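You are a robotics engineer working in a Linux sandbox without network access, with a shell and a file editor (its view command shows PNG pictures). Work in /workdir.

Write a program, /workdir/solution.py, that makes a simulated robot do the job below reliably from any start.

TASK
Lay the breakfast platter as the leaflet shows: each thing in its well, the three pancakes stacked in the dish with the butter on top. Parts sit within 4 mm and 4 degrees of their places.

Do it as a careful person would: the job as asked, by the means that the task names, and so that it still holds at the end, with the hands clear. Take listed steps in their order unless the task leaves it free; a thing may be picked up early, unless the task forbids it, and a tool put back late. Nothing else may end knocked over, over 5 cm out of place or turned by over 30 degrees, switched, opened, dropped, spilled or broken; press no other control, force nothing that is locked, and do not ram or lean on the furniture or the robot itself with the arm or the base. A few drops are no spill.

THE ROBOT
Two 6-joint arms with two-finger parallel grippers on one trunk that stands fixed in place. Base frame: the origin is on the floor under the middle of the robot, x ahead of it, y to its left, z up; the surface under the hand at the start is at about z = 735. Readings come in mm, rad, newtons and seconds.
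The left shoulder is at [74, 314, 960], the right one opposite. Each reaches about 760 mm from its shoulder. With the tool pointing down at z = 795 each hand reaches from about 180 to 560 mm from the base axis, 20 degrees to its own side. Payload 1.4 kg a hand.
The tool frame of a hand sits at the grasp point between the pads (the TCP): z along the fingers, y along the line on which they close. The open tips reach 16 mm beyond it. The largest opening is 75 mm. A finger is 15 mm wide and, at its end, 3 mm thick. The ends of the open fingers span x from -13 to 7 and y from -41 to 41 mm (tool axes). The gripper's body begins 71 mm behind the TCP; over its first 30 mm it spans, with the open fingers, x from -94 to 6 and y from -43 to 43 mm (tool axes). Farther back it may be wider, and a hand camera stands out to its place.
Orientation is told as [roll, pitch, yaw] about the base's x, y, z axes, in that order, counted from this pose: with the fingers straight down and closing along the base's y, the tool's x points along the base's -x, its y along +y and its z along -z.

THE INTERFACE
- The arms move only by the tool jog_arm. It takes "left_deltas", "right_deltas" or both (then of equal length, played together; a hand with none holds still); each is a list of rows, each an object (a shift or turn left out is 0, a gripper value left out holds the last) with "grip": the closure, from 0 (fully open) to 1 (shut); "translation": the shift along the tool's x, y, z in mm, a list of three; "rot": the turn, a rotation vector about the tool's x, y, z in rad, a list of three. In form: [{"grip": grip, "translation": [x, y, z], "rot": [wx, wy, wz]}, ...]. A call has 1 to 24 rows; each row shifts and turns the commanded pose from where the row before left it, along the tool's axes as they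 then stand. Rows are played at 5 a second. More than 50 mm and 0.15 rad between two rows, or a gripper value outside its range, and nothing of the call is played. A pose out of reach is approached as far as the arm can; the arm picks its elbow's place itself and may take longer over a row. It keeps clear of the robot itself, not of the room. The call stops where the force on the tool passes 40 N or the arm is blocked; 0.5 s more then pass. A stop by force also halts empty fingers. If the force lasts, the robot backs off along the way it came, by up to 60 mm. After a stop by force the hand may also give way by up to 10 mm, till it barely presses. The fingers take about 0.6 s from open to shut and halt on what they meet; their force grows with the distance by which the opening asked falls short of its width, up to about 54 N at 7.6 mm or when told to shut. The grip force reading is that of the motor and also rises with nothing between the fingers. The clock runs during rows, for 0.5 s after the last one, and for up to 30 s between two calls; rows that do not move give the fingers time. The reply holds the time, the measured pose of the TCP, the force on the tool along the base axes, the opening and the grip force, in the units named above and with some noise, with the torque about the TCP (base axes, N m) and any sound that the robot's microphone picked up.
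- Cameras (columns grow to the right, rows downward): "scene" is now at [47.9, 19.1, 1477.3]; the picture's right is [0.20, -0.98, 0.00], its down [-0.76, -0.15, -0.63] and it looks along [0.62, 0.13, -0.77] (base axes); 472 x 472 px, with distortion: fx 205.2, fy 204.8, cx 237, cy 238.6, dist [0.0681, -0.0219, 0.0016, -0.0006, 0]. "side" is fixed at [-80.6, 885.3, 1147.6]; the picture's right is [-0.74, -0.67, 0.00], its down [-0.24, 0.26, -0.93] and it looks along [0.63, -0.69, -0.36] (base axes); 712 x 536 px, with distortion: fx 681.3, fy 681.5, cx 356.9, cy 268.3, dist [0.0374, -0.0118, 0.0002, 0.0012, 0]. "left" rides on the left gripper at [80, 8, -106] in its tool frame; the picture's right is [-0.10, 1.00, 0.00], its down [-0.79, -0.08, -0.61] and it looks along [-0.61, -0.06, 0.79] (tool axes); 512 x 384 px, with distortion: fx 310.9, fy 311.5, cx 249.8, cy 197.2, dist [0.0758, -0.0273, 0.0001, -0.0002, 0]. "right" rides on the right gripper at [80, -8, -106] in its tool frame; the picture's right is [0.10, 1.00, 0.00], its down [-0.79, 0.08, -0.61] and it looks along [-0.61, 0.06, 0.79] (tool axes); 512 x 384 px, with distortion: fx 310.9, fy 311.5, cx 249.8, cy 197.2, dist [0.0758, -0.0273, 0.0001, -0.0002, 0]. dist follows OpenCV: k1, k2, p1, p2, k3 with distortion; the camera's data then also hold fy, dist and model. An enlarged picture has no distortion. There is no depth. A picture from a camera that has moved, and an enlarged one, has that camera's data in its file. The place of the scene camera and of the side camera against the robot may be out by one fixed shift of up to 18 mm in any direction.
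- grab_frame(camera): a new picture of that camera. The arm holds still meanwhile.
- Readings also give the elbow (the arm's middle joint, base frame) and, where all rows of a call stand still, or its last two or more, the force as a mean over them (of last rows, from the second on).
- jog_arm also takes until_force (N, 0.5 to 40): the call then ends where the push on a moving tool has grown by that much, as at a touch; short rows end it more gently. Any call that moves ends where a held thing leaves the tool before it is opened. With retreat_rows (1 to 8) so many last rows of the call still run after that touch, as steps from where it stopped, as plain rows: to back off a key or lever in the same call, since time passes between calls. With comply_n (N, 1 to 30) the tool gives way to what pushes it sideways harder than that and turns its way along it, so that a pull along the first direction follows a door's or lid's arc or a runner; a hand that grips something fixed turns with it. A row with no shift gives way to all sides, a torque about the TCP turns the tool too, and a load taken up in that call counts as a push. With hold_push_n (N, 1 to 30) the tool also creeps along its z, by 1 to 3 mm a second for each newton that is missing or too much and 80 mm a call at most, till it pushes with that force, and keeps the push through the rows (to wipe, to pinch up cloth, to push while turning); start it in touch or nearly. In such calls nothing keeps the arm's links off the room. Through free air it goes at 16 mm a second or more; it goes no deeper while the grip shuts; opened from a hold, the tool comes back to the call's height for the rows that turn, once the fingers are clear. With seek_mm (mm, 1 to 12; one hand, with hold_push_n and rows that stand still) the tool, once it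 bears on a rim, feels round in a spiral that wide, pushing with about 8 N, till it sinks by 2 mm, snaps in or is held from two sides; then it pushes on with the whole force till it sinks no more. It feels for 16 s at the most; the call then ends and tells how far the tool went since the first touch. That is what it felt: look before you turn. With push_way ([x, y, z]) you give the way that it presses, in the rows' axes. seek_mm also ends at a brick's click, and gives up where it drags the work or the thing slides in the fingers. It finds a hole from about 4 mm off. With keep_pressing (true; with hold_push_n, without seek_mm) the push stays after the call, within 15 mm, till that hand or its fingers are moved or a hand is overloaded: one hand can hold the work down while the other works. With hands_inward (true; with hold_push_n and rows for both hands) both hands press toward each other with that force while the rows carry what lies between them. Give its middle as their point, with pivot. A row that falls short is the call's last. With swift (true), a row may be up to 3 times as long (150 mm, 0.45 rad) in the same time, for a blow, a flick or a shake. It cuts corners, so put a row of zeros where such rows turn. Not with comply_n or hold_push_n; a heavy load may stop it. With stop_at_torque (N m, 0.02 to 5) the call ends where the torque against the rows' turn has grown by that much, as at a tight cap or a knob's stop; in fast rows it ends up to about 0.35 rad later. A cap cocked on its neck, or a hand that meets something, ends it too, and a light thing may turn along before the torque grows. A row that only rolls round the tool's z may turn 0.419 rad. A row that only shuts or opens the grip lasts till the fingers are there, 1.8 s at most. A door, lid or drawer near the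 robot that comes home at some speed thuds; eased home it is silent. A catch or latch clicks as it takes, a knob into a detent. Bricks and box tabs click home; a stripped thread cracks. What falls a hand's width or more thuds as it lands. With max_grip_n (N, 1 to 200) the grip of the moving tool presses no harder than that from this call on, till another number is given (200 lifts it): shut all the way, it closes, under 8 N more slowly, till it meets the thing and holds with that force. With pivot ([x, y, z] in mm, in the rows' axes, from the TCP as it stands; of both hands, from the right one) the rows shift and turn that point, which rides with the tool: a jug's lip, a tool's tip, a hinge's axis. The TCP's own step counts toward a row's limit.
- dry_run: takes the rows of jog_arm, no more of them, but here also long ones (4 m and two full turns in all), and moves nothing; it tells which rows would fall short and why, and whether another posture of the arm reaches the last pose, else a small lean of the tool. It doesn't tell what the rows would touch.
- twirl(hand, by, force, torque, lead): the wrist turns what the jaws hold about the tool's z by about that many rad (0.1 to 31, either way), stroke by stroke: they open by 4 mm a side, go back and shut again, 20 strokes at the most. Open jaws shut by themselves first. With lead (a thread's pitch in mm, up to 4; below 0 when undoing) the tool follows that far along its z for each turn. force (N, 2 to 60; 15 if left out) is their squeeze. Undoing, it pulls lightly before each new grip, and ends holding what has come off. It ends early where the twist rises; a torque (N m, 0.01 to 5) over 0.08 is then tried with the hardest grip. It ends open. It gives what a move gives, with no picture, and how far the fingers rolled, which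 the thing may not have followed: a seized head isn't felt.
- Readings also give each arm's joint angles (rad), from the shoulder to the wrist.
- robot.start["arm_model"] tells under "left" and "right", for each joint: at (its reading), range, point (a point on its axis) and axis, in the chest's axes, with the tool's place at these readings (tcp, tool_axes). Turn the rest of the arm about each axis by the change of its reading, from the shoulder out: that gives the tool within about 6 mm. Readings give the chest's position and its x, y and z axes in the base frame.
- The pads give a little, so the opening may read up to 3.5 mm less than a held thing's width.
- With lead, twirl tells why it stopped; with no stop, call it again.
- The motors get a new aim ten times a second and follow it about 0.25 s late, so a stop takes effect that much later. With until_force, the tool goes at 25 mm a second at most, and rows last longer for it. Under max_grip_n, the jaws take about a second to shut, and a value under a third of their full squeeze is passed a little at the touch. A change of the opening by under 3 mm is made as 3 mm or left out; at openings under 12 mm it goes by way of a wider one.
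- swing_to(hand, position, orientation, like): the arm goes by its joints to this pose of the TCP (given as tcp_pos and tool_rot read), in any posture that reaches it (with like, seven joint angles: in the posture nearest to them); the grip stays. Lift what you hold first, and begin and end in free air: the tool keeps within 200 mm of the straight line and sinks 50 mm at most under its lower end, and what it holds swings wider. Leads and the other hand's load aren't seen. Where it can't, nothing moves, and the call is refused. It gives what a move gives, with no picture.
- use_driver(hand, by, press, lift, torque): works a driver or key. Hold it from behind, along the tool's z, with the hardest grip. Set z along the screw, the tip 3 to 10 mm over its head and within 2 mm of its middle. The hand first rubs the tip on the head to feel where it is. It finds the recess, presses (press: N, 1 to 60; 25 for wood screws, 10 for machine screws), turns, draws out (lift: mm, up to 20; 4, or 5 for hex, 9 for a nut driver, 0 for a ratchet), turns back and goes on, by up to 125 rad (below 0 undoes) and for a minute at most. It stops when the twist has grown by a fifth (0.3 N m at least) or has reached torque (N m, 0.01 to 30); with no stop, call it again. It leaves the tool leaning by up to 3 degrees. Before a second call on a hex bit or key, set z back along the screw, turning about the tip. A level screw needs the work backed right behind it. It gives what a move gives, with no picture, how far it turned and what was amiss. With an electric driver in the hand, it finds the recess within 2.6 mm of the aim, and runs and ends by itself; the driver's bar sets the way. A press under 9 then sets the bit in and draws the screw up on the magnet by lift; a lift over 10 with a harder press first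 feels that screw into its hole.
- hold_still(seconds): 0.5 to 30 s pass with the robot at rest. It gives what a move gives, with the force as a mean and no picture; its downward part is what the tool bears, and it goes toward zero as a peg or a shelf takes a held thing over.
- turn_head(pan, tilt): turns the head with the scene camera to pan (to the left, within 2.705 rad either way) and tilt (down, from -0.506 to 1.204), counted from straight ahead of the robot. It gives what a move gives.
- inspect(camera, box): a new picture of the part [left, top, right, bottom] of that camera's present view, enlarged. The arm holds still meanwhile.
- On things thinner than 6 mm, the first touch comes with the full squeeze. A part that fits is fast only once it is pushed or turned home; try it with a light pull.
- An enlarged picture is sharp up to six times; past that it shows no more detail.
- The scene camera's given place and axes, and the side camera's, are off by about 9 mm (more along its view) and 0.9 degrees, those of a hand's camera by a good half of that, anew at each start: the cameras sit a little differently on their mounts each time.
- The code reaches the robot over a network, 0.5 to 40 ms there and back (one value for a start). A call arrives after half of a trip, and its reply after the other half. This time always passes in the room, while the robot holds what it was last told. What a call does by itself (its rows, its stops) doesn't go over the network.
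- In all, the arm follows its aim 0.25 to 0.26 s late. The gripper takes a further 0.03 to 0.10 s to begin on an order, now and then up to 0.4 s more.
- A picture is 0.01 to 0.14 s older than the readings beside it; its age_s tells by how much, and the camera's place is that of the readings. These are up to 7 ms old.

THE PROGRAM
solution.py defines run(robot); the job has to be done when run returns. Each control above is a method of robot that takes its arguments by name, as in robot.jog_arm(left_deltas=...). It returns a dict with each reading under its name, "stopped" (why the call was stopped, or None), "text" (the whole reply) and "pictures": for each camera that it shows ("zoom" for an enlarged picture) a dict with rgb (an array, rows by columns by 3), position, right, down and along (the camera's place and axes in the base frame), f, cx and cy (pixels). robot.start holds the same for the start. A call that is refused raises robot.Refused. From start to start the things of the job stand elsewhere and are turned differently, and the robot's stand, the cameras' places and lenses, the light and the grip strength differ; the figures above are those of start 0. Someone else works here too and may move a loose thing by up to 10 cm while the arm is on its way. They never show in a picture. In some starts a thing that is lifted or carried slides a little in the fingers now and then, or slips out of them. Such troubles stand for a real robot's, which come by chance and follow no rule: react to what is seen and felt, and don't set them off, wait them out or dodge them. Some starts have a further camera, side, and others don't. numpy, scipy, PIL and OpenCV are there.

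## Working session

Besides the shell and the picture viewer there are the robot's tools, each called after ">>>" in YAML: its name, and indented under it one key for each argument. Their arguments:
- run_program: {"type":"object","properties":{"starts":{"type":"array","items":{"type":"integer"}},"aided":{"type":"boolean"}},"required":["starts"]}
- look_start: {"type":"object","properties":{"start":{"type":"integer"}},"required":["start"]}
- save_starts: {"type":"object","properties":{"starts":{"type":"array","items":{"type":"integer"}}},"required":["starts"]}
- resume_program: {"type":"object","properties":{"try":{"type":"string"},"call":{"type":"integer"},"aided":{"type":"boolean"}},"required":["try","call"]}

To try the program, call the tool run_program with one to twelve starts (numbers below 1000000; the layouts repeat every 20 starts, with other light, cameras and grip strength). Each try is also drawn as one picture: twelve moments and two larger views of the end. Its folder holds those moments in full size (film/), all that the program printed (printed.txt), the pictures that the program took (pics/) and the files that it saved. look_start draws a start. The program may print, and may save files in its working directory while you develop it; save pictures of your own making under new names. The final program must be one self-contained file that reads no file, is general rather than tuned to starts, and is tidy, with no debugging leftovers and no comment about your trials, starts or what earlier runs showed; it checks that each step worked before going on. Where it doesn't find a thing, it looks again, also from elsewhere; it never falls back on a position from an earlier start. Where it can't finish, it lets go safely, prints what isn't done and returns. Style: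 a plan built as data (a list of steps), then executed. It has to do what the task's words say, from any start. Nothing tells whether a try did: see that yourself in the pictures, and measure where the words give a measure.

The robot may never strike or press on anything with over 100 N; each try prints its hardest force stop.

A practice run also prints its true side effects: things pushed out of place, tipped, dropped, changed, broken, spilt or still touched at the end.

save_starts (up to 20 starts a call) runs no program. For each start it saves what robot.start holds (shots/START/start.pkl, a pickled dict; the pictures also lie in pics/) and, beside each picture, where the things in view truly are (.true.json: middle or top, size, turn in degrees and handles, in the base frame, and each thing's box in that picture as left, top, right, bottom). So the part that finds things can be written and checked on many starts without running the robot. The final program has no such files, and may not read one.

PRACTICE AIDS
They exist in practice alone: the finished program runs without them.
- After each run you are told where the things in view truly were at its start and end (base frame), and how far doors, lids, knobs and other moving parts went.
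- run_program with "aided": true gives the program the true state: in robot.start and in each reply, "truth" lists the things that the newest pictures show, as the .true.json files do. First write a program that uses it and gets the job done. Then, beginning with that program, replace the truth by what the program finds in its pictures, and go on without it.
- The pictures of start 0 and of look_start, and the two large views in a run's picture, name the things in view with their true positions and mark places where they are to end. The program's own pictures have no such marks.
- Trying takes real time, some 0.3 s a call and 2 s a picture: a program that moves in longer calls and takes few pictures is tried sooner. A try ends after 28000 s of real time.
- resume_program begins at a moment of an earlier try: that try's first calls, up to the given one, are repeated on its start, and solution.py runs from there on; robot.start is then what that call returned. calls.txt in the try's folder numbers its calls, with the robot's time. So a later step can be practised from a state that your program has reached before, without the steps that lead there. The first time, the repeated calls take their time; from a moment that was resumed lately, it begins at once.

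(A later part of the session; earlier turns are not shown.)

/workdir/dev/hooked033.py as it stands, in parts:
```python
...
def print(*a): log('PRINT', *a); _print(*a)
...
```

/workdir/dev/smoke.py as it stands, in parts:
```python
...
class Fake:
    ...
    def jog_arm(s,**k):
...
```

```bash
cd /workdir && cat dev/src/b_shapes.py dev/src/c_parts.py; cat dev/build.sh; for r in 144 145 147 149; do echo == $r; cat runs/053_start$r/printed.txt | uniq -c; ls runs/053_start$r; done
```

```text
# ---------------------------------------------------------------- shapes of the things

def lathe(profile, sides=40):
    """Rings and their colours for a turned part; profile rows are (radius, z, colour up to the next row)."""
    a = around(sides)
    return ([np.c_[r * np.cos(a), r * np.sin(a), z + 0 * a] for r, z, _ in profile], [row[2] for row in profile])


def bar(x0, x1, width, z0, z1, colour, bevel=0., y=0.):
    """Rings for a bar along x with rounded edges."""
    a = np.repeat(around(4), 3) + np.tile([0, np.pi / 4, np.pi / 2], 4)
    corner = np.sign(np.repeat(np.c_[np.cos(around(4) + .8), np.sin(around(4) + .8)], 3, 0))
    half, bevel = np.array([width, z1 - z0]) / 2, max(bevel, .05)

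    def ring(x, radius, scale=1):
        return np.c_[x + 0 * a, (corner * (half - bevel) + radius * np.c_[np.cos(a), np.sin(a)]) * scale + (y, (z0 + z1) / 2)]
    rings = [ring(x0, 0, 0), ring(x0, .01), ring(x0 + .3 * bevel, .7 * bevel), ring(x0 + bevel, bevel),
             ring(x1 - bevel, bevel), ring(x1 - .3 * bevel, .7 * bevel), ring(x1, .01), ring(x1, 0, 0)]
    return rings, [colour] * 8


def ellipsoid(centre, radii, colour):
    rings, colours = lathe([(np.sin(a), -np.cos(a), colour) for a in np.linspace(0, np.pi, 9)], 20)
    return [ring * radii + centre for ring in rings], colours


def tube(path, radius, colour):
    """Rings for a round rod along a path of (x, z) points."""
    path = np.insert(np.array(path, float), 1, 0, axis=1)
    normals = np.cross((0, 1, 0), unit(np.gradient(path, axis=0)))
    a = around(8)[:, None]
    return [p + radius * (np.cos(a) * n + np.sin(a) * (0, 1, 0)) for p, n in zip(path, normals)], [colour] * len(path)


class Shape:
    """A coloured triangle mesh with its origin half way up, and the edges that show in a picture."""

    def __init__(self, *parts, creases=()):
        vertices, faces, colours = [], [], []
        for rings, ring_colours in parts:
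            n, first = len(rings[0]), len(vertices)
            vertices += list(np.vstack(rings))
            for i, colour in enumerate(ring_colours[:-1]):
                for j in range(n):
                    a, b = first + i * n + j, first + i * n + (j + 1) % n
                    faces += [(a, b, b + n), (a, b + n, a + n)]
                    colours += [colour] * 2
        V = np.array(vertices)
        self.height = np.ptp(V[:, 2])
        self.vertices = V = V - UP * (V[:, 2].min() + self.height / 2)
        self.radius = np.linalg.norm(V, axis=1).max()
        self.rough = None       # a stand-in without the fine parts that could mislead a fit from afar
        faces = np.array(faces)
        normals = np.cross(V[faces[:, 1]] - V[faces[:, 0]], V[faces[:, 2]] - V[faces[:, 0]])
        area = np.linalg.norm(normals, axis=1) / 2
        real = area > 1e-7
        self.faces, self.normals, self.colours, area = faces[real], unit(normals[real]), np.array(colours)[real], area[real]
        sides = {}
        for f, face in enumerate(self.faces.tolist()):
            for k in range(3):
                sides.setdefault(tuple(sorted((face[k], face[k - 1]))), []).append(f)
        table = np.array([edge + tuple(pair) for edge, pair in sides.items() if len(pair) == 2])
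        self.edges, self.beside = table[:, :2], table[:, 2:]
        ring_of = self.edges // len(parts[0][0][0])
        self.creased = (ring_of[:, 0] == ring_of[:, 1]) & np.isin(ring_of[:, 0], creases)
        count = int(min(area.sum(), 40000))
        picked = np.searchsorted(np.cumsum(area), (np.arange(count) + .5) * area.sum() / count)
        rng = np.random.default_rng(0)
        self.point_face = picked = rng.permutation(picked)
        self.points = np.einsum('nk,nkd->nd', rng.dirichlet((1, 1, 1), count), V[self.faces[picked]])

    def squeezed(self, direction, factor):
        """A copy that is scaled along one direction."""
        S, shape = np.eye(3) + (factor - 1) * np.outer(direction, direction), copy.copy(self)
        shape.vertices, shape.points, shape.normals = self.vertices @ S, self.points @ S, unit(self.normals @ np.linalg.inv(S))
        return shape


# Rows of (radius, z, colour up to the next row).
PROFILES = {
    'dish': [(0, 0, 'blue'), (54, 0, 'blue'), (54, 4.2, 'blue'), (64, 7.8, 'blue'), (66.1, 26, 'blue'), (64.8, 27, 'blue'),
             (62.5, 26, 'blue'), (60.6, 9.9, 'blue'), (53, 6, 'blue'), (0, 6, '')],
    'pancake': [(0, 0, 'crust'), (25.1, 0, 'crumb'), (27.6, 2.8, 'crumb'), (28.2, 7, 'crumb'), (28, 17, 'crumb'),
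                (26.9, 21.5, 'crumb'), (25.6, 24, 'crust'), (0, 24, '')],
    'egg cup': [(0, 0, 'white'), (20, 0, 'white'), (20, 4.4, 'white'), (10.6, 10, 'white'), (10, 15.6, 'white'),
                (17.1, 25, 'white'), (21.1, 36.8, 'white'), (20, 38, 'white'), (17.8, 38, 'white'), (14, 26.5, 'white'),
                (0, 22, '')],
    'egg': [(21 * np.sin(a) * (1 + .21 * np.cos(a) - .03 * np.cos(a) ** 3), 27.1 * (1 - np.cos(a)), 'shell')
            for a in np.linspace(0, np.pi, 19)],
    'cup': [(0, 0, 'blue'), (23.8, 0, 'blue'), (24, 4, 'blue'), (27.8, 9.9, 'blue'), (29.5, 57.8, 'blue'),
            (28.4, 58.8, 'blue'), (26.9, 57.8, 'blue'), (25, 9, 'blue'), (0, 9, '')],
    'cruet': [(0, 0, 'amber'), (20, 0, 'amber'), (20.9, 1, 'amber'), (20.8, 43.7, 'amber'), (17.9, 53, 'amber'),
              (13.7, 57.7, 'amber'), (8.7, 62.1, 'amber'), (8.8, 75.8, 'amber'), (9.9, 78, 'amber'), (7.1, 78, 'cork'),
              (8.6, 90, 'cork'), (0, 90, '')],
    'pot': [(0, 0, 'white'), (22, 0, 'white'), (23, 1.4, 'white'), (22.9, 39.9, 'white'), (19.4, 39.7, 'white'),
            (19.5, 29.8, 'jam'), (0, 29.8, '')],
    'lid': [(0, 0, 'white'), (17.7, 0, 'white'), (18, 6, 'white'), (24, 6, 'white'), (24.1, 8.8, 'white'), (5.4, 13.5, 'red'),
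            (6.9, 19.6, 'red'), (7.4, 24.3, 'red'), (4.2, 27, 'red'), (0, 27, '')],
    'napkin': [(0, 0, 'red'), (15.45, 0, 'red'), (15.45, 55.4, 'band'), (16.3, 55.7, 'band'), (16.3, 74.3, 'band'),
               (15.45, 74.6, 'red'), (15.45, 130, 'red'), (0, 130, '')],
    'ring': [(0, 0, 'green'), (15, 0, 'green'), (18, 14, 'green'), (15.5, 14, 'green'), (13, 3, 'green'), (0, 3, '')],
}
# The rows of each profile that show as lines.
CREASES = {'dish': (4, 6, 7), 'pancake': (1, 6), 'egg cup': (8, 9), 'cup': (4, 6), 'pot': (3, 4, 5), 'napkin': (3, 4),
           'cruet': (9,), 'ring': (3,)}
CUP_HANDLE = tube([(29, 48.7), (38, 48.8), (44.1, 46.1), (45.9, 39.1), (45, 29.2), (41.7, 23.9), (35.9, 22), (28, 19.9)],
                  2.9, 'blue')
HANDLE = bar(-75.5, 8, 19.2, 0, 15.8, 'handle', 3.3), bar(8, 32, 5.6, 6.4, 9.4, 'steel')        # of the fork and the spoon
HANDLE_MIDDLE = np.array([-34., 0, 0])
FORK_ROOT = bar(32.2, 44.2, 19.4, 6.4, 9.4, 'steel')
TINES = [bar(44.2, 76, 2.8, 6.4, 9.4, 'steel', y=y) for y in (-8.3, -2.75, 2.75, 8.3)]

SHAPES = {name: Shape(lathe(profile), creases=CREASES.get(name, ())) for name, profile in PROFILES.items()}
SHAPES['bare cup'] = SHAPES['cup']
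SHAPES['cup'] = Shape(lathe(PROFILES['cup']), CUP_HANDLE, creases=CREASES['cup'])
SHAPES['butter'] = Shape(bar(-11.1, 11.1, 22.2, 0, 15.2, 'butter', 1.5))
SHAPES['spoon'] = Shape(*HANDLE, ellipsoid((53.1, 0, 9), (23.1, 14.1, 4.8), 'steel'))
SHAPES['fork'] = Shape(*HANDLE, FORK_ROOT, *TINES)
SHAPES['fork'].rough = Shape(*HANDLE, FORK_ROOT)
SHAPES['slab'] = Shape(bar(-100, 155, 880, 0, 60, ''))      # the plate on which the arms stand

# Lightness, pinkness and yellowness against those of the platter's wood, and how much each varies.
COLOURS = {
    'wood': ((-.05, 0, -.01), (.3, .035, .08)), 'green': ((.19, -.16, -.35), (.35, .035, .05)),
    'amber': ((-.45, .01, .26), (.3, .08, .2)), 'band': ((.2, .01, -.35), (.25, .04, .05)),
    'blue': ((-.25, -.04, -.7), (.6, .06, .12)), 'butter': ((.28, -.15, -.09), (.3, .045, .1)),
    'cork': ((.14, -.045, -.1), (.3, .035, .07)), 'crumb': ((.1, -.08, -.13), (.28, .05, .1)),
    'crust': ((-.09, .07, .155), (.2, .05, .09)), 'handle': ((-.5, .06, -.22), (.25, .05, .07)),
    'jam': ((-.85, .6, -.11), (.35, .22, .13)), 'red': ((-.32, .41, -.13), (.28, .14, .13)),
    'shell': ((0, .015, .015), (.28, .03, .08)), 'steel': ((.2, .02, -.455), (.45, .035, .07)),
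    'white': ((.28, .02, -.45), (.3, .035, .06)),
}

FLAT, ON_EDGE = [np.eye(3)], [rot_x(np.pi / 2)]
STANDING, TOPPLED = tilts((0, 1), (20, 6)), tilts((45, 8), (70, 12), (95, 14), (120, 10), (155, 6), (180, 1))
# For each kind, in the order of the search: the colour that it is sought by, its likely attitudes, and the less likely ones.
LOOKS = {
    'dish': ('blue', tilts((0, 1), (10, 6)), tilts((20, 8), (40, 8))),
    'cup': ('blue', spun(FLAT, 18), spun([R @ rot_z(a) for R in (rot_x(.35), rot_x(np.pi / 2)) for a in around(6)], 10)),
    'napkin': ('red', spun([rot_y(np.pi / 2)], 24, np.pi), spun([rot_y(1.35)], 36) + FLAT),
    'pot': ('jam', STANDING, TOPPLED),
    'lid': ('red', STANDING, TOPPLED),
    'egg cup': ('white', STANDING, TOPPLED),
    'pancake': ('crust', STANDING, tilts((45, 8), (90, 12))),
    'butter': ('butter', spun(FLAT, 6, np.pi / 2),
               [T @ R for T in tilts((25, 6)) for R in spun(FLAT, 4, np.pi / 2)] + spun(ON_EDGE, 8, np.pi)),
    'spoon': ('handle', spun(FLAT, 48), spun(ON_EDGE, 48)),
    'fork': ('handle', spun(FLAT, 48), spun(ON_EDGE, 48)),
    'cruet': ('amber', STANDING + tilts((90, 24)), tilts((45, 10), (75, 18))),
    'egg': ('shell', tilts((0, 1), (45, 5), (95, 8)), tilts((135, 5), (180, 1))),
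}
# Turns about a thing's own axes that change its outline little.
LOOKALIKES = {'egg': tilts((40, 6), (80, 8), (130, 6), (180, 1)), 'butter': tilts((18, 6))}
RIVALS = {'fork': 'spoon', 'spoon': 'fork'}                         # kinds that look much alike
BOXES = ('butter', 'fork', 'spoon')                                 # kinds that can rest on any of six faces
BEARS = {'dish': set(LOOKS) - {'cup'}, 'pancake': {'butter'}}       # what is searched for on top of each kind
SQUASH = {'pancake': 17}                                            # how far soft food gives between the pads
BITES = {'butter': 1.}                                              # how far the pads may press into food that keeps a dent

#!/bin/bash
# usage: build.sh [extra.py]  -> dev/sol.py (library, with log calls) and solution.py (clean when no extras are given)
cd /workdir/dev; (cat src/*.py; echo; echo 'def log(*a): pass') > sol.py
if [ $# -gt 0 ]; then cat sol.py "$@" > ../solution.py; else cat src/*.py | grep -v '^ *log(' | python -c "
import sys,re
s=sys.stdin.read()
s=re.sub(r'\n+(# -{20,})', r'\n\n\n\1', s, flags=0).replace('Rotation\n\n\n# ---','Rotation\n\n# ---')
s=re.sub(r'\n{4,}', '\n\n\n', s).rstrip('\n')+'\n'
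sys.stdout.write(s)" > ../solution.py; fi
== 144
      1 pot: the right arm stopped: stopped in row 6 (right hand): the held thing left the tool; the commanded pose is now the measured one
      1 The platter is laid.
calls.txt
film
film.png
pics
printed.txt
solution.py
== 145
      1 butter: the left arm stopped: stopped in row 7 (left hand): the held thing left the tool; the commanded pose is now the measured one
      1 cruet: the fingers did not get down around the cruet
      1 napkin: the left arm stopped: stopped in row 12 (left hand): the held thing left the tool; the commanded pose is now the measured one
      1 fork: the right arm stopped: stopped in row 6 (right hand): the held thing left the tool; the commanded pose is now the measured one
     14 fork: no way to move the fork
      1 Not in its place: fork
calls.txt
film
film.png
pics
printed.txt
solution.py
== 147
      1 egg: the left arm stopped: stopped in row 8 (left hand): the held thing left the tool; the commanded pose is now the measured one
      1 spoon: the right arm stopped: stopped in row 7 (right hand): the held thing left the tool; the commanded pose is now the measured one
     14 spoon: no way to move the spoon
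      1 Not in its place: spoon
calls.txt
film
film.png
pics
printed.txt
solution.py
== 149
      1 egg: the right arm stopped: stopped in row 7 (right hand): the held thing left the tool; the commanded pose is now the measured one
      1 egg cup: the egg is not where it was
      4 egg cup: no way to move the egg cup
      4 egg cup: the egg cup is not where it was
      3 egg cup: no way to move the egg cup
      1 egg cup: the fingers did not close on the egg cup as expected
      2 egg cup: no way to move the egg cup
      1 Not in its place: egg cup, egg
calls.txt
film
film.png
pics
printed.txt
solution.py
```

```bash
cd /workdir && head -5 runs/053_start144/calls.txt | cut -c1-400; grep -n "max_grip_n" runs/053_start144/calls.txt | cut -c1-250 | head -40; ls runs/053_start144/pics | wc -l; ls runs/053_start144/film
```

```text
1 1.1 s turn_head
2 5.2 s jog_arm
3 10.4 s jog_arm
4 10.4 s inspect
5 10.4 s inspect
254
00_0s.png
01_60s.png
02_100s.png
03_160s.png
04_227s.png
05_326s.png
06_407s.png
07_560s.png
08_777s.png
09_961s.png
10_1125s.png
11_1292s.png
```

```bash
cd /workdir && cat dev/hook.py; cat dev/cyc2.py; cat dev/shuttle.py; cat dev/drop2.py; cat dev/seq.py
```

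```text
# ---- dev hook
import pickle, time, traceback, sys
np.set_printoptions(precision=1, suppress=True, linewidth=220)
CALLS = []; LINES = []; REPLAY = False
def fmt(a):
    if isinstance(a, Thing): return a.kind
    if isinstance(a, Fit): return 'p%s z%s g%.2f m%s s%s' % (a.pose[:3, 3], np.array2string(a.pose[:3, 2], precision=2), a.grade, ','.join('%.2f' % x for x in a.match), ','.join('%.2f' % x for x in a.sight))
    if isinstance(a, (float, np.floating)): return '%.2f' % a
    if isinstance(a, tuple): return ' '.join(map(fmt, a))
    return str(a)
def log(*a): LINES.append('[%d] ' % len(CALLS) + ' '.join(map(fmt, a)))
_print = print
def print(*a): log('PRINT', *a); _print(*a)
class Spy:
    def __init__(s, robot): s.r = robot; s.start = robot.start; s.Refused = robot.Refused
    def __getattr__(s, name):
        def call(**k):
            try: r = getattr(s.r, name)(**k)
            except s.r.Refused as e: CALLS.append((name, k, {'refused': str(e)})); raise
            d = dict(r); d['pictures'] = {c: dict(p, rgb=cv2.imencode('.png', np.ascontiguousarray(p['rgb']))[1]) for c, p in (r.get('pictures') or {}).items()}
            CALLS.append((name, k, d)); return r
        return call
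_run = run
def run(robot):
    t0 = time.time()
    try: _run(Spy(robot))
    except Exception: log(traceback.format_exc()); _print(traceback.format_exc()[-900:])
    log('end', 'real %.0f' % (time.time() - t0), 'MB', __import__('resource').getrusage(0).ru_maxrss // 1024)
    if not REPLAY:
        pickle.dump((dict(robot.start), CALLS), open('calls.pkl', 'wb')); open('log.txt', 'w').write('\n'.join(LINES) + '\n')

# ---- dev: compare ways of closing on the butter
class Stop(BaseException): pass
def _cycles(arm, force):
    h = arm.hand; last = [arm.reply['time']]; R = []
    def j(rows, f):
        r = arm.robot.r.jog_arm(**{h + '_deltas': rows}, max_grip_n=f); dt = r['time'] - last[0]; last[0] = r['time']
        return round(dt, 1), r[h + '_opening'], r[h + '_finger_force']
    g = lambda w, x=0: dict({'grip': closure(w + .2)}, **({'translation': [x, 0, 0]} if x else {}))
    m = lambda x: {'translation': [x, 0, 0]}
    n = 0
    for rep in range(250):
        for f in (1, 1):
            o = j([g(45)], 200); r = j([g(21), {}, {}], f); R.append((f,) + o + r)
            if r[1] < 20.8 and r[2] < .6 or r[1] < 19: n = 1; break
        if n: break
    pickle.dump(R, open('R.pkl', 'wb')); _print('cycles', len(R), R[-3:] if n else 'no crush')
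    raise Stop
Arm.shut = _cycles
def _lay(s):
    step = s.steps[0]; s.assign(step)
    b = next(t for t in s.world.things if t.kind == 'butter')
    try:
        for i in range(3):
            try:
                if b.pose is None: s.find(b)
                s.pick(b, s.approach(b, step))
            except Trouble as t: print(t); s.recover()
    except Stop: pass
    s.steps = []
Job.lay = _lay
Job.finish = lambda s: None

# ---- dev: move the butter about
def _lay(s):
    step = s.steps[0]; s.assign(step)
    b = next(t for t in s.world.things if t.kind == 'butter')
    for i in range(10):
        try:
            if b.pose is None: s.find(b)
            move = s.approach(b, step); origin = b.pose
            s.put(move, step, origin, s.pick(b, move))
        except Trouble as t: print(t); s.recover()
    s.steps = []
Job.lay = _lay

# ---- dev: practise recovery by letting go of one load over the stack
_travel = Arm.travel
_DROP = {}
_init = Job.__init__
def _ji(s, robot):
    _init(s, robot); Arm.job = s
    rng = np.random.default_rng(int(abs(robot.start['left_tcp_pos'][0] * 977 + robot.start['right_tcp_pos'][1] * 31)))
    if np.linalg.norm(np.array(robot.start['pictures']['left']['position']) - KEEP) > .5:
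        a = rng.uniform(0, 2 * np.pi)
        _DROP[str(rng.choice(['egg cup', 'cruet', 'pot', 'pot', 'egg cup']))] = rng.uniform(22, 45) * np.array([np.cos(a), np.sin(a), 0])
Job.__init__ = _ji
def _dropping(s, T, room, opening=None, margin=16):
    if s.load is not None and s.load.kind in _DROP:
        thing, held = s.load, s.held
        at = apply(Arm.job.world.platter, np.array([-40, 0, 88 + 46 + thing.shape.height / 2]) + _DROP[thing.kind])
        goals = np.array([pose(rot_z(a) @ (T @ held)[:3, :3], at) for a in around(24)]) @ inverse(held)
        cost = posture(s.model, goals)[1] + angle_between(goals, T)
        if np.isfinite(cost).any():
            _DROP.pop(thing.kind)
            _travel(s, goals[cost.argmin()], room); s.open_to(s.opening + 12)
            thing.pose = s.tool @ held; log('PRINT practice drop', thing.kind, thing.pose[:3, 3]); thing.lose()
            raise Trouble('practice drop')
    return _travel(s, T, room, opening, margin)
Arm.travel = _dropping
_work = Job.work_on
def _w(s, step):
    if len(CALLS) > CAP or (STOP_AT and step.kind == STOP_AT): raise Trouble('practice ends')
    return _work(s, step)
Job.work_on = _w
CAP, STOP_AT = 950, 'egg'
KEEP = np.array([248.8, 231.1, 1096.4])
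import sys,glob,json,numpy as np,cv2
from PIL import Image,ImageDraw
import sol as S
d=glob.glob(f'/workdir/runs/{sys.argv[1]}*')[0]; tiles=[]
def view(p):
    return S.View(dict(json.load(open(p[:-4]+'.json')),rgb=np.array(Image.open(p).convert('RGB'))),'scene')
ps=sorted(glob.glob(d+'/pics/*_zoom.png'),key=lambda p:int(p.split('/')[-1].split('_')[0]))
groups=[ps[i:i+6] for i in range(0,len(ps),6)]
print(len(groups),[g[0].split('/')[-1].split('_')[0] for g in groups])
T=None
for g in groups[int(sys.argv[2]):int(sys.argv[3])]:
    v=S.mosaic([view(p) for p in g])
    if T is None: T=S.search_platter(v,S.pose(p=(430,0,750.)),200,.26)
    c=v.project(T[:3,3]+(0,0,25)); w=int(300/v.mm_per_pixel(T[:3,3])); h=int(w*.55)
    im=Image.fromarray(v.rgb.clip(0,255).astype(np.uint8)).crop((int(c[0]-w),int(c[1]-h),int(c[0]+w),int(c[1]+h))).resize((480,264),Image.LANCZOS)
    ImageDraw.Draw(im).text((3,3),g[0].split('/')[-1],fill='yellow'); tiles.append(im)
n=3; sh=Image.new('RGB',(480*n,264*((len(tiles)+n-1)//n)))
for i,t in enumerate(tiles): sh.paste(t,(480*(i%n),264*(i//n)))
sh.save(f'/workdir/pics/seq.png')
```

```bash
cd /workdir && ls runs/053_start144/pics | grep png | sed 's/.png//' | tr '\n' ' '; echo; awk '{t=$2; d=t-p; p=t; printf "%s:%s:%.1f ", $1, substr($4,1,1), d}' runs/053_start144/calls.txt | cut -c1-5000
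```

```text
000_left 000_right 000_scene 000_side 006_zoom 007_zoom 008_zoom 009_zoom 010_zoom 011_zoom 015_left 019_left 022_left 024_left 027_left 030_left 035_left 039_left 043_left 047_left 053_right 057_right 062_right 067_right 069_right 072_right 077_right 079_right 083_right 085_right 090_left 100_left 102_left 113_left 115_left 119_left 133_left 136_left 143_left 147_left 149_left 160_left 162_left 171_left 175_left 178_left 190_left 192_left 200_left 204_right 209_left 225_left 227_left 236_left 239_left 241_left 252_left 254_left 261_left 265_left 270_right 282_right 295_right 301_left 323_left 325_left 333_left 336_left 340_right 354_zoom 355_zoom 356_zoom 357_zoom 358_zoom 359_zoom 361_right 371_right 373_right 383_right 388_left 390_left 394_left 398_left 400_left 414_left 416_left 426_left 430_left 433_left 438_right 450_right 452_right 458_right 464_left 468_right 478_right 480_right 490_right 493_right 498_left 508_left 510_left 517_left 520_left 525_right 540_right 547_right 550_right 562_right 564_right 571_right 574_right 577_right 588_right 597_right 600_right 612_right 615_right 623_right 626_right 631_left 634_zoom 635_zoom 636_zoom 637_zoom 638_zoom 639_zoom 
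1:t:1.1 2:j:4.1 3:j:5.2 4:i:0.0 5:i:0.0 6:i:0.0 7:i:0.0 8:i:0.0 9:i:0.0 10:j:23.6 11:j:3.7 12:g:0.0 13:j:5.4 14:j:4.9 15:g:0.0 16:j:4.1 17:g:0.0 18:j:4.3 19:g:0.0 20:j:4.0 21:g:0.0 22:j:5.4 23:g:0.0 24:j:5.5 25:j:5.3 26:g:0.0 27:j:5.5 28:j:2.1 29:g:0.0 30:j:5.5 31:j:4.5 32:g:0.0 33:j:5.5 34:j:3.0 35:g:0.0 36:j:5.3 37:j:5.6 38:j:3.3 39:g:0.0 40:j:5.6 41:j:2.6 42:g:0.0 43:j:5.4 44:j:5.5 45:j:1.4 46:g:0.0 47:j:5.5 48:j:5.3 49:j:2.5 50:g:0.0 51:j:3.8 52:g:0.1 53:j:5.0 54:g:0.0 55:j:5.5 56:j:5.3 57:j:1.7 58:g:0.0 59:j:3.5 60:g:0.0 61:j:5.4 62:j:2.5 63:g:0.0 64:j:2.9 65:g:0.0 66:j:5.8 67:j:5.5 68:j:1.3 69:g:0.0 70:j:2.9 71:j:1.8 72:j:1.5 73:j:1.1 74:j:0.7 75:j:1.9 76:j:6.1 77:g:0.0 78:j:2.2 79:g:0.0 80:j:1.8 81:j:1.5 82:j:1.5 83:j:1.6 84:j:1.9 85:j:1.9 86:j:1.2 87:j:2.8 88:j:1.3 89:g:0.0 90:j:5.2 91:g:0.0 92:j:6.3 93:j:1.5 94:g:0.0 95:j:2.9 96:j:1.6 97:j:2.1 98:j:1.5 99:j:1.5 100:j:1.5 101:j:2.3 102:j:1.4 103:j:1.2 104:j:0.7 105:j:2.1 106:j:5.8 107:g:0.0 108:j:2.9 109:g:0.0 110:j:2.4 111:j:1.5 112:j:2.0 113:j:1.1 114:j:2.7 115:j:0.9 116:g:0.0 117:j:8.3 118:j:3.3 119:g:0.1 120:j:5.2 121:g:0.0 122:j:2.9 123:j:2.1 124:j:1.5 125:j:1.5 126:j:2.4 127:j:0.7 128:j:1.9 129:j:6.1 130:j:1.3 131:g:0.0 132:j:3.0 133:g:0.0 134:j:1.8 135:j:1.5 136:j:1.5 137:j:1.9 138:j:1.2 139:j:2.6 140:j:0.9 141:g:0.0 142:j:5.8 143:j:4.1 144:g:0.0 145:j:6.2 146:j:1.4 147:g:0.0 148:j:2.6 149:j:1.9 150:j:1.6 151:j:1.5 152:j:2.1 153:j:0.7 154:j:0.7 155:j:1.9 156:j:6.1 157:j:0.9 158:g:0.0 159:j:3.0 160:g:0.0 161:j:2.3 162:j:1.6 163:j:1.9 164:j:1.1 165:j:2.7 166:j:0.9 167:g:0.0 168:j:5.2 169:j:5.3 170:j:3.8 171:g:0.0 172:j:6.7 173:j:3.9 174:j:3.3 175:g:0.0 176:j:1.5 177:j:2.6 178:j:1.5 179:j:1.9 180:j:1.5 181:j:1.6 182:j:1.5 183:j:1.5 184:j:1.5 185:j:1.5 186:j:1.6 187:j:2.5 188:j:2.1 189:j:5.7 190:g:0.0 191:j:2.1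 192:g:0.1 193:j:1.7 194:j:1.5 195:j:1.6 196:j:1.9 197:j:1.2 198:j:2.6 199:j:1.1 200:g:0.0 201:j:5.9 202:j:2.9 203:g:0.0 204:j:5.1 205:g:0.0 206:j:2.8 207:j:1.7 208:j:1.6 209:j:1.5 210:j:1.9 211:j:0.7 212:j:1.9 213:j:6.1 214:j:3.5 215:g:0.0 216:j:2.5 217:g:0.0 218:j:2.1 219:j:2.0 220:j:1.2 221:j:2.5 222:j:1.2 223:g:0.0 224:j:5.7 225:j:5.3 226:j:2.1 227:g:0.0 228:j:9.6 229:j:4.5 230:j:4.2 231:g:0.0 232:j:6.0 233:j:1.5 234:j:1.5 235:j:1.8 236:j:1.7 237:j:1.5 238:j:2.4 239:j:0.7 240:j:2.0 241:j:5.6 242:g:0.0 243:j:2.3 244:j:1.5 245:j:1.6 246:j:1.5 247:j:1.5 248:j:1.5 249:j:1.6 250:j:1.5 251:j:1.9 252:j:1.2 253:j:2.6 254:j:1.1 255:g:0.0 256:j:6.0 257:j:0.9 258:j:5.6 259:j:2.3 260:g:0.0 261:j:2.6 262:j:1.5 263:j:1.5 264:j:1.6 265:j:1.9 266:j:1.5 267:j:1.5 268:j:1.6 269:j:1.5 270:j:1.5 271:j:1.5 272:j:1.5 273:j:1.5 274:j:1.6 275:j:1.5 276:j:1.9 277:j:0.7 278:j:1.9 279:j:6.1 280:j:4.3 281:g:0.0 282:j:2.7 283:g:0.0 284:j:2.4 285:j:1.5 286:j:1.9 287:j:2.0 288:j:1.1 289:j:2.6 290:j:1.2 291:g:0.0 292:j:5.6 293:j:0.9 294:g:0.0 295:j:5.9 296:j:3.7 297:g:0.0 298:j:2.7 299:j:1.5 300:j:1.7 301:j:1.6 302:j:1.5 303:j:1.5 304:j:1.9 305:j:0.7 306:j:1.9 307:j:3.3 308:j:1.1 309:j:2.6 310:j:3.6 311:i:0.0 312:i:0.0 313:i:0.0 314:i:0.0 315:i:0.1 316:i:0.0 317:j:5.0 318:g:0.0 319:j:3.0 320:j:1.5 321:j:1.9 322:j:2.5 323:j:0.7 324:j:1.9 325:j:6.0 326:j:4.9 327:g:0.0 328:j:3.1 329:g:0.0 330:j:2.4 331:j:1.6 332:j:2.0 333:j:1.9 334:j:1.9 335:j:1.2 336:j:2.6 337:j:1.1 338:g:0.0 339:j:5.9 340:j:1.7 341:j:5.3 342:j:3.1 343:g:0.0 344:j:4.9 345:g:0.0 346:j:6.5 347:j:5.3 348:j:1.7 349:g:0.0 350:j:6.5 351:j:2.9 352:g:0.0 353:j:6.0 354:g:0.0 355:j:4.1 356:j:1.5 357:j:1.7 358:j:1.9 359:j:1.5 360:j:1.5 361:j:2.5 362:j:0.7 363:j:2.2 364:j:6.0 365:j:5.3 366:j:3.3 367:g:0.0 368:j:2.3 369:g:0.0 370:j:1.7 371:j:1.6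 372:j:1.5 373:j:1.5 374:j:1.9 375:j:2.0 376:j:1.1 377:j:2.6 378:j:1.1 379:g:0.0 380:j:6.1 381:j:5.3 382:j:0.9 383:g:0.1 384:j:6.4 385:j:2.5 386:g:0.0 387:j:7.1 388:j:3.1 389:j:3.4 390:g:0.0 391:j:3.3 392:j:1.9 393:j:1.5 394:j:1.5 395:j:1.5 396:j:1.6 397:j:1.9 398:j:0.7 399:j:2.1 400:j:6.0 401:j:2.3 402:g:0.0 403:j:2.2 404:g:0.0 405:j:1.8 406:j:2.0 407:j:1.5 408:j:2.8 409:j:1.6 410:g:0.0 411:j:5.8 412:j:1.3 413:j:5.4 414:j:2.5 415:g:0.0 416:j:6.0 417:j:2.5 418:j:4.5 419:g:0.0 420:j:2.3 421:j:1.5 422:j:2.1 423:j:1.6 424:j:1.5 425:j:1.7 426:j:0.7 427:j:1.9 428:j:5.9 429:g:0.0 430:j:2.4 431:g:0.0 432:j:1.7 433:j:1.6 434:j:1.5 435:j:1.9 436:j:1.9 437:j:1.2 438:j:2.6 439:j:0.9 440:g:0.0 441:j:5.7 442:j:4.6 443:g:0.0 444:j:6.1 445:j:2.5 446:j:5.4 447:j:2.1 448:g:0.0 449:j:2.8 450:j:1.7 451:j:1.5 452:j:2.5 453:j:0.8 454:j:1.9 455:j:5.9 456:j:1.9 457:g:0.0 458:j:2.4 459:g:0.0 460:j:2.0 461:j:1.5 462:j:2.0 463:j:1.1 464:j:3.2 465:j:1.1 466:g:0.0 467:j:5.7 468:j:1.5 469:g:0.0 470:j:9.3 471:j:1.7 472:j:5.4 473:j:1.6 474:g:0.0 475:j:5.2 476:s:0.7 477:j:1.5 478:j:4.0 479:j:1.5 480:j:1.5 481:j:1.5 482:j:1.7 483:j:0.8 484:j:2.3 485:j:5.8 486:j:5.3 487:j:1.8 488:g:0.0 489:j:2.5 490:j:1.5 491:j:1.9 492:j:1.2 493:j:3.2 494:j:1.1 495:g:0.0 496:j:9.2 497:j:4.9 498:g:0.0 499:j:5.9 500:j:1.5 501:j:2.1 502:j:1.5 503:j:1.5 504:j:2.5 505:j:0.7 506:j:1.9 507:j:6.0 508:j:1.1 509:g:0.0 510:j:2.2 511:g:0
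```

View /workdir/runs/053_start144/film.png

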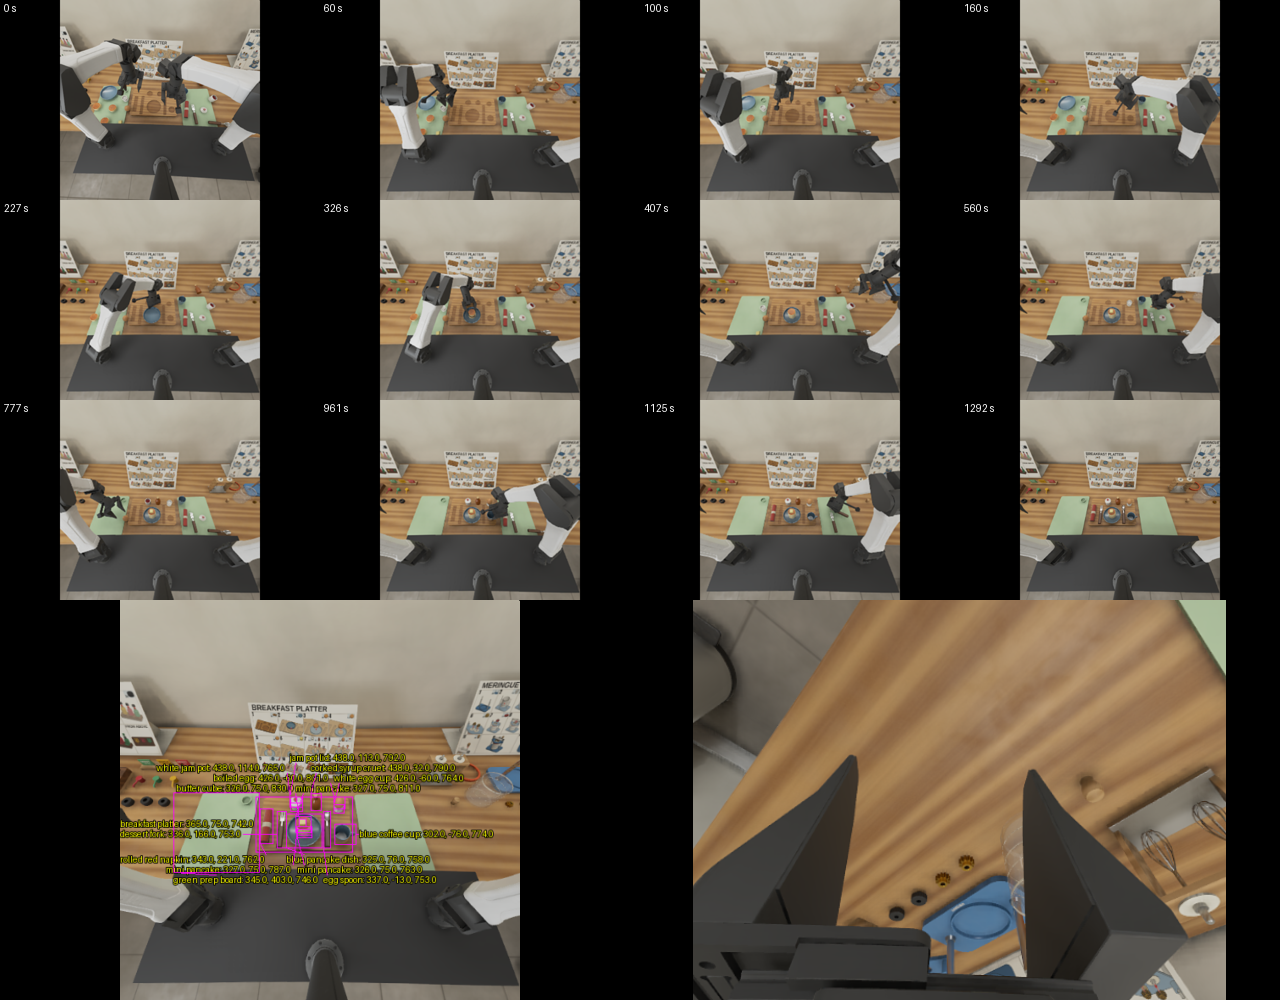

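```bash
cd /workdir && cat > solution.py <<'EOF'
def run(robot):
    s = robot.start
    print({k: s[k] for k in s if 'opening' in k or 'finger' in k or k == 'time'})
EOF
```

```text
(no output)
```

>>> resume_program:
  try: "053_start144"
  call: 154

```text
start 144: the program ran to its end; ended at 364 s after 0 calls; force stops 0; side effects: breakfast pancake1 broken; breakfast pancake0 is still touched; picture: runs/054_start144/film.png
truly, at the start (base frame, mm): breakfast platter middle [365.0, 75.0, 742.0], turned -90.0 degrees; blue pancake dish middle [433.0, 445.0, 756.0], turned -90.0 degrees; mini pancake middle [311.0, 506.0, 755.0], turned 139.0 degrees; mini pancake middle [300.0, 385.0, 755.0], turned -20.0 degrees; mini pancake middle [198.0, 413.0, 755.0], turned -3.0 degrees; butter cube middle [195.0, 308.0, 750.0], turned -170.0 degrees; white egg cup middle [380.0, 305.0, 762.0], turned -102.0 degrees; boiled egg middle [299.0, 272.0, 767.0], turned 45.0 degrees; blue coffee cup middle [454.0, -164.0, 772.0], turned -21.0 degrees; corked syrup cruet middle [580.0, -318.0, 756.0], turned -79.0 degrees; white jam pot middle [404.0, -386.0, 761.0], turned -141.0 degrees; jam pot lid middle [309.0, -307.0, 756.0], turned 40.0 degrees; rolled red napkin middle [306.0, -175.0, 759.0], turned -98.0 degrees; dessert fork middle [274.0, -234.0, 751.0], turned -85.0 degrees; egg spoon middle [211.0, -399.0, 751.0], turned 176.0 degrees; green prep board middle [345.0, 403.0, 746.0], turned -90.0 degrees
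truly, at the end (base frame, mm): breakfast platter middle [365.0, 75.0, 742.0], turned -90.0 degrees; blue pancake dish middle [324.0, 76.0, 758.0], turned -84.0 degrees; mini pancake middle [311.0, 506.0, 755.0], turned 138.0 degrees; mini pancake middle [325.0, 75.0, 763.0], turned -14.0 degrees; mini pancake middle [327.0, 75.0, 787.0], turned 22.0 degrees; butter cube middle [195.0, 308.0, 750.0], turned -170.0 degrees; white egg cup middle [380.0, 305.0, 762.0], turned -102.0 degrees; boiled egg middle [299.0, 272.0, 767.0], turned 45.0 degrees; blue coffee cup middle [454.0, -164.0, 772.0], turned -21.0 degrees; corked syrup cruet middle [580.0, -318.0, 756.0], turned -79.0 degrees; white jam pot middle [404.0, -386.0, 761.0], turned -141.0 degrees; jam pot lid middle [309.0, -307.0, 756.0], turned 40.0 degrees; rolled red napkin middle [306.0, -175.0, 759.0], turned -98.0 degrees; dessert fork middle [274.0, -234.0, 751.0], turned -85.0 degrees; egg spoon middle [211.0, -399.0, 751.0], turned 176.0 degrees; green prep board middle [345.0, 403.0, 746.0], turned -90.0 degrees
{'time': 364.1, 'left_opening': 47.9, 'left_finger_force': 3.4, 'right_opening': 75.0, 'right_finger_force': 0.0}
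```

>>> resume_program:
  try: "053_start144"
  call: 101

```text
start 144: the program ran to its end; ended at 259 s after 0 calls; force stops 0; side effects: breakfast pancake1 broken; breakfast pancake1 is still touched; picture: runs/055_start144/film.png
truly, at the start (base frame, mm): breakfast platter middle [365.0, 75.0, 742.0], turned -90.0 degrees; blue pancake dish middle [433.0, 445.0, 756.0], turned -90.0 degrees; mini pancake middle [311.0, 506.0, 755.0], turned 139.0 degrees; mini pancake middle [300.0, 385.0, 755.0], turned -20.0 degrees; mini pancake middle [198.0, 413.0, 755.0], turned -3.0 degrees; butter cube middle [195.0, 308.0, 750.0], turned -170.0 degrees; white egg cup middle [380.0, 305.0, 762.0], turned -102.0 degrees; boiled egg middle [299.0, 272.0, 767.0], turned 45.0 degrees; blue coffee cup middle [454.0, -164.0, 772.0], turned -21.0 degrees; corked syrup cruet middle [580.0, -318.0, 756.0], turned -79.0 degrees; white jam pot middle [404.0, -386.0, 761.0], turned -141.0 degrees; jam pot lid middle [309.0, -307.0, 756.0], turned 40.0 degrees; rolled red napkin middle [306.0, -175.0, 759.0], turned -98.0 degrees; dessert fork middle [274.0, -234.0, 751.0], turned -85.0 degrees; egg spoon middle [211.0, -399.0, 751.0], turned 176.0 degrees; green prep board middle [345.0, 403.0, 746.0], turned -90.0 degrees
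truly, at the end (base frame, mm): breakfast platter middle [365.0, 75.0, 742.0], turned -90.0 degrees; blue pancake dish middle [324.0, 76.0, 758.0], turned -84.0 degrees; mini pancake middle [311.0, 506.0, 755.0], turned 139.0 degrees; mini pancake middle [299.0, 385.0, 755.0], turned -20.0 degrees; mini pancake middle [198.0, 413.0, 755.0], turned -3.0 degrees; butter cube middle [195.0, 308.0, 750.0], turned -170.0 degrees; white egg cup middle [380.0, 305.0, 762.0], turned -102.0 degrees; boiled egg middle [299.0, 272.0, 767.0], turned 45.0 degrees; blue coffee cup middle [454.0, -164.0, 772.0], turned -21.0 degrees; corked syrup cruet middle [580.0, -318.0, 756.0], turned -79.0 degrees; white jam pot middle [404.0, -386.0, 761.0], turned -141.0 degrees; jam pot lid middle [309.0, -307.0, 756.0], turned 40.0 degrees; rolled red napkin middle [306.0, -175.0, 759.0], turned -98.0 degrees; dessert fork middle [274.0, -234.0, 751.0], turned -85.0 degrees; egg spoon middle [211.0, -399.0, 751.0], turned 176.0 degrees; green prep board middle [345.0, 403.0, 746.0], turned -90.0 degrees
{'time': 259.1, 'left_opening': 50.7, 'left_finger_force': 2.4, 'right_opening': 75.0, 'right_finger_force': 0.0}
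```

>>> resume_program:
  try: "053_start144"
  call: 104

```text
start 144: the program ran to its end; ended at 262 s after 0 calls; force stops 0; side effects: breakfast pancake1 broken; breakfast pancake1 is still touched; picture: runs/056_start144/film.png
truly, at the start (base frame, mm): breakfast platter middle [365.0, 75.0, 742.0], turned -90.0 degrees; blue pancake dish middle [433.0, 445.0, 756.0], turned -90.0 degrees; mini pancake middle [311.0, 506.0, 755.0], turned 139.0 degrees; mini pancake middle [300.0, 385.0, 755.0], turned -20.0 degrees; mini pancake middle [198.0, 413.0, 755.0], turned -3.0 degrees; butter cube middle [195.0, 308.0, 750.0], turned -170.0 degrees; white egg cup middle [380.0, 305.0, 762.0], turned -102.0 degrees; boiled egg middle [299.0, 272.0, 767.0], turned 45.0 degrees; blue coffee cup middle [454.0, -164.0, 772.0], turned -21.0 degrees; corked syrup cruet middle [580.0, -318.0, 756.0], turned -79.0 degrees; white jam pot middle [404.0, -386.0, 761.0], turned -141.0 degrees; jam pot lid middle [309.0, -307.0, 756.0], turned 40.0 degrees; rolled red napkin middle [306.0, -175.0, 759.0], turned -98.0 degrees; dessert fork middle [274.0, -234.0, 751.0], turned -85.0 degrees; egg spoon middle [211.0, -399.0, 751.0], turned 176.0 degrees; green prep board middle [345.0, 403.0, 746.0], turned -90.0 degrees
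truly, at the end (base frame, mm): breakfast platter middle [365.0, 75.0, 742.0], turned -90.0 degrees; blue pancake dish middle [324.0, 76.0, 758.0], turned -84.0 degrees; mini pancake middle [311.0, 506.0, 755.0], turned 139.0 degrees; mini pancake middle [299.0, 385.0, 755.0], turned -20.0 degrees; mini pancake middle [198.0, 413.0, 755.0], turned -3.0 degrees; butter cube middle [195.0, 308.0, 750.0], turned -170.0 degrees; white egg cup middle [380.0, 305.0, 762.0], turned -102.0 degrees; boiled egg middle [299.0, 272.0, 767.0], turned 45.0 degrees; blue coffee cup middle [454.0, -164.0, 772.0], turned -21.0 degrees; corked syrup cruet middle [580.0, -318.0, 756.0], turned -79.0 degrees; white jam pot middle [404.0, -386.0, 761.0], turned -141.0 degrees; jam pot lid middle [309.0, -307.0, 756.0], turned 40.0 degrees; rolled red napkin middle [306.0, -175.0, 759.0], turned -98.0 degrees; dessert fork middle [274.0, -234.0, 751.0], turned -85.0 degrees; egg spoon middle [211.0, -399.0, 751.0], turned 176.0 degrees; green prep board middle [345.0, 403.0, 746.0], turned -90.0 degrees
{'time': 262.4, 'left_opening': 42.0, 'left_finger_force': 7.0, 'right_opening': 75.0, 'right_finger_force': 0.0}
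```

```bash
cd /workdir && cp dev/clean053.py solution.py; grep -h "pick pancake" runs/*/log.txt | awk '{print $(NF-1), $NF}' | sort -n | awk '{printf "%s/%s ", $1, $2}' | fold -w 200; echo; grep -l "pick pancake" runs/*/log.txt | sed 's/runs.//; s/_start.*//' | uniq -c | tr '\n' ' '
```

```text
0.00/0.00 0.00/0.00 0.00/17.20 42.40/7.00 44.80/6.50 45.20/6.40 45.20/6.50 45.60/6.30 45.60/6.50 46.10/4.80 46.20/8.00 46.40/4.70 46.50/4.50 46.60/7.50 46.90/5.20 46.90/7.40 47.00/5.40 47.00/6.00 47.2
0/4.10 47.20/5.90 47.30/4.00 47.40/5.30 47.50/2.30 47.60/3.70 47.60/3.80 47.60/3.90 47.60/5.40 47.60/5.60 47.70/2.40 47.70/2.80 47.70/4.00 47.70/5.60 47.90/3.20 47.90/3.30 47.90/3.50 47.90/3.60 47.90/
3.60 47.90/3.70 47.90/3.80 47.90/3.80 47.90/3.90 47.90/4.20 47.90/6.60 48.00/2.90 48.00/2.90 48.00/3.10 48.00/3.10 48.00/3.20 48.00/3.30 48.00/3.40 48.00/3.70 48.00/4.10 48.00/5.30 48.10/2.50 48.10/3.
00 48.10/3.20 48.10/3.30 48.10/3.30 48.10/3.40 48.10/3.40 48.10/3.50 48.10/3.50 48.10/3.90 48.10/4.00 48.10/4.10 48.10/4.10 48.10/4.20 48.10/4.40 48.20/2.80 48.20/3.10 48.20/3.50 48.20/3.80 48.30/2.90
 48.30/3.40 48.30/3.50 48.30/3.50 48.30/3.50 48.30/3.50 48.30/3.60 48.30/3.60 48.30/3.60 48.30/3.60 48.30/3.80 48.30/3.80 48.30/3.80 48.30/3.80 48.30/4.10 48.30/4.10 48.30/4.10 48.30/4.40 48.30/4.50 4
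8.30/4.70 48.40/3.70 48.40/3.70 48.40/3.90 48.40/4.10 48.40/4.20 48.40/4.40 48.40/4.70 48.50/3.60 48.50/3.70 48.50/3.70 48.50/3.80 48.50/4.00 48.50/4.10 48.50/4.10 48.50/4.30 48.50/4.50 48.50/4.60 48.
50/4.80 48.50/4.90 48.60/3.40 48.60/4.20 48.60/4.20 48.60/4.40 48.60/5.10 48.80/2.90 49.00/2.80 49.10/2.60 49.20/2.60 49.20/2.80 49.20/3.10 49.20/3.10 49.20/4.10 49.30/2.10 49.30/2.20 49.30/2.40 49.30
/2.50 49.30/2.50 49.30/2.80 49.30/2.90 49.30/3.10 49.30/3.20 49.30/3.30 49.30/3.50 49.30/3.60 49.30/3.60 49.30/3.70 49.40/2.70 49.40/2.70 49.40/3.00 49.40/3.00 49.40/3.00 49.40/3.10 49.40/3.10 49.40/3
.20 49.40/3.30 49.40/3.40 49.40/3.60 49.50/2.30 49.50/3.00 49.50/3.10 49.50/3.20 49.50/3.40 49.50/3.50 49.50/3.50 49.50/3.70 49.50/3.90 49.60/2.00 49.60/2.30 49.60/2.50 49.60/3.00 49.60/3.30 49.60/3.4
0 49.60/3.70 49.60/3.80 49.70/2.40 49.70/2.70 49.70/2.90 49.70/3.00 49.70/4.10 49.70/4.30 49.90/2.00 49.90/3.10 50.00/2.40 50.00/2.60 50.00/2.80 50.00/3.00 50.10/2.50 50.20/2.40 50.20/2.40 50.20/2.40 
50.20/2.50 50.20/2.60 50.20/2.70 50.20/2.90 50.30/2.20 50.30/2.80 50.30/2.90 50.40/2.00 50.40/2.00 50.40/2.00 50.40/2.00 50.40/2.20 50.40/2.20 50.40/2.20 50.40/2.30 50.40/2.40 50.40/2.50 50.40/2.60 50
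.40/2.60 50.40/2.70 50.40/2.70 50.40/2.70 50.40/2.80 50.40/3.00 50.50/1.70 50.50/1.80 50.50/1.90 50.50/2.10 50.50/2.20 50.50/2.30 50.50/2.30 50.50/2.40 50.50/2.50 50.50/2.50 50.50/2.60 50.50/2.60 50.5
0/3.00 50.60/2.00 50.60/2.20 50.60/2.40 50.60/2.70 50.70/2.00 50.70/2.10 50.70/2.10 50.70/2.10 50.70/2.30 50.70/2.30 50.70/2.50 50.70/2.70 50.80/2.70 50.80/3.10 51.10/2.30 51.60/2.50 
      1 012       4 017       4 019       7 024      10 025       8 026       8 029       6 032       8 033 
```

```bash
cd /workdir && cat > solution.py <<'EOF'
from collections import Counter
def run(robot):
    def j(rows, f):
        r = robot.jog_arm(left_deltas=rows, max_grip_n=f)
        return r['left_opening'], r['left_finger_force']
    g = lambda w: {'grip': 1 - w / 75}
    R = []
    for rep in range(300):
        j([g(68 if rep % 2 else 74)], 200)
        R.append(j([g(50), {}, {}], 2))
    print(sorted(Counter(round(o) for o, f in R).items()))
    print(sorted(Counter(round(2 * f) / 2 for o, f in R).items()))
    print(sorted(R)[:6], sorted(R)[-6:])
    j([g(74)], 200)
EOF
```

```text
(no output)
```

>>> resume_program:
  try: "053_start144"
  call: 100

```text
start 144: the program ran to its end; ended at 1203 s after 601 calls; force stops 0; side effects: none; picture: runs/057_start144/film.png
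truly, at the start (base frame, mm): breakfast platter middle [365.0, 75.0, 742.0], turned -90.0 degrees; blue pancake dish middle [433.0, 445.0, 756.0], turned -90.0 degrees; mini pancake middle [311.0, 506.0, 755.0], turned 139.0 degrees; mini pancake middle [300.0, 385.0, 755.0], turned -20.0 degrees; mini pancake middle [198.0, 413.0, 755.0], turned -3.0 degrees; butter cube middle [195.0, 308.0, 750.0], turned -170.0 degrees; white egg cup middle [380.0, 305.0, 762.0], turned -102.0 degrees; boiled egg middle [299.0, 272.0, 767.0], turned 45.0 degrees; blue coffee cup middle [454.0, -164.0, 772.0], turned -21.0 degrees; corked syrup cruet middle [580.0, -318.0, 756.0], turned -79.0 degrees; white jam pot middle [404.0, -386.0, 761.0], turned -141.0 degrees; jam pot lid middle [309.0, -307.0, 756.0], turned 40.0 degrees; rolled red napkin middle [306.0, -175.0, 759.0], turned -98.0 degrees; dessert fork middle [274.0, -234.0, 751.0], turned -85.0 degrees; egg spoon middle [211.0, -399.0, 751.0], turned 176.0 degrees; green prep board middle [345.0, 403.0, 746.0], turned -90.0 degrees
truly, at the end (base frame, mm): breakfast platter middle [365.0, 75.0, 742.0], turned -90.0 degrees; blue pancake dish middle [324.0, 76.0, 758.0], turned -84.0 degrees; mini pancake middle [311.0, 507.0, 755.0], turned 139.0 degrees; mini pancake middle [301.0, 386.0, 755.0], turned -28.0 degrees; mini pancake middle [198.0, 414.0, 755.0], turned -3.0 degrees; butter cube middle [195.0, 309.0, 750.0], turned -170.0 degrees; white egg cup middle [380.0, 306.0, 762.0], turned -102.0 degrees; boiled egg middle [299.0, 272.0, 767.0], turned 45.0 degrees; blue coffee cup middle [454.0, -164.0, 772.0], turned -21.0 degrees; corked syrup cruet middle [580.0, -318.0, 756.0], turned -79.0 degrees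; white jam pot middle [404.0, -386.0, 761.0], turned -141.0 degrees; jam pot lid middle [309.0, -307.0, 756.0], turned 40.0 degrees; rolled red napkin middle [306.0, -175.0, 759.0], turned -98.0 degrees; dessert fork middle [274.0, -234.0, 751.0], turned -85.0 degrees; egg spoon middle [211.0, -399.0, 751.0], turned 176.0 degrees; green prep board middle [345.0, 404.0, 746.0], turned -90.0 degrees
[(42, 1), (43, 8), (44, 2), (46, 3), (47, 25), (48, 23), (49, 45), (50, 191), (51, 2)]
[(0.0, 6), (0.5, 65), (1.0, 93), (1.5, 45), (2.0, 28), (2.5, 28), (3.0, 11), (3.5, 4), (4.0, 3), (4.5, 1), (5.5, 2), (6.5, 4), (7.0, 1), (8.0, 1), (8.5, 1), (10.0, 1), (10.5, 1), (11.0, 5)]
[(42.3, 8.6), (42.6, 10.2), (42.6, 10.3), (42.6, 10.8), (42.6, 10.8), (42.6, 10.9)] [(50.4, 1.3), (50.4, 1.4), (50.4, 1.6), (50.4, 2.1), (50.7, 1.9), (51.0, 2.0)]
```

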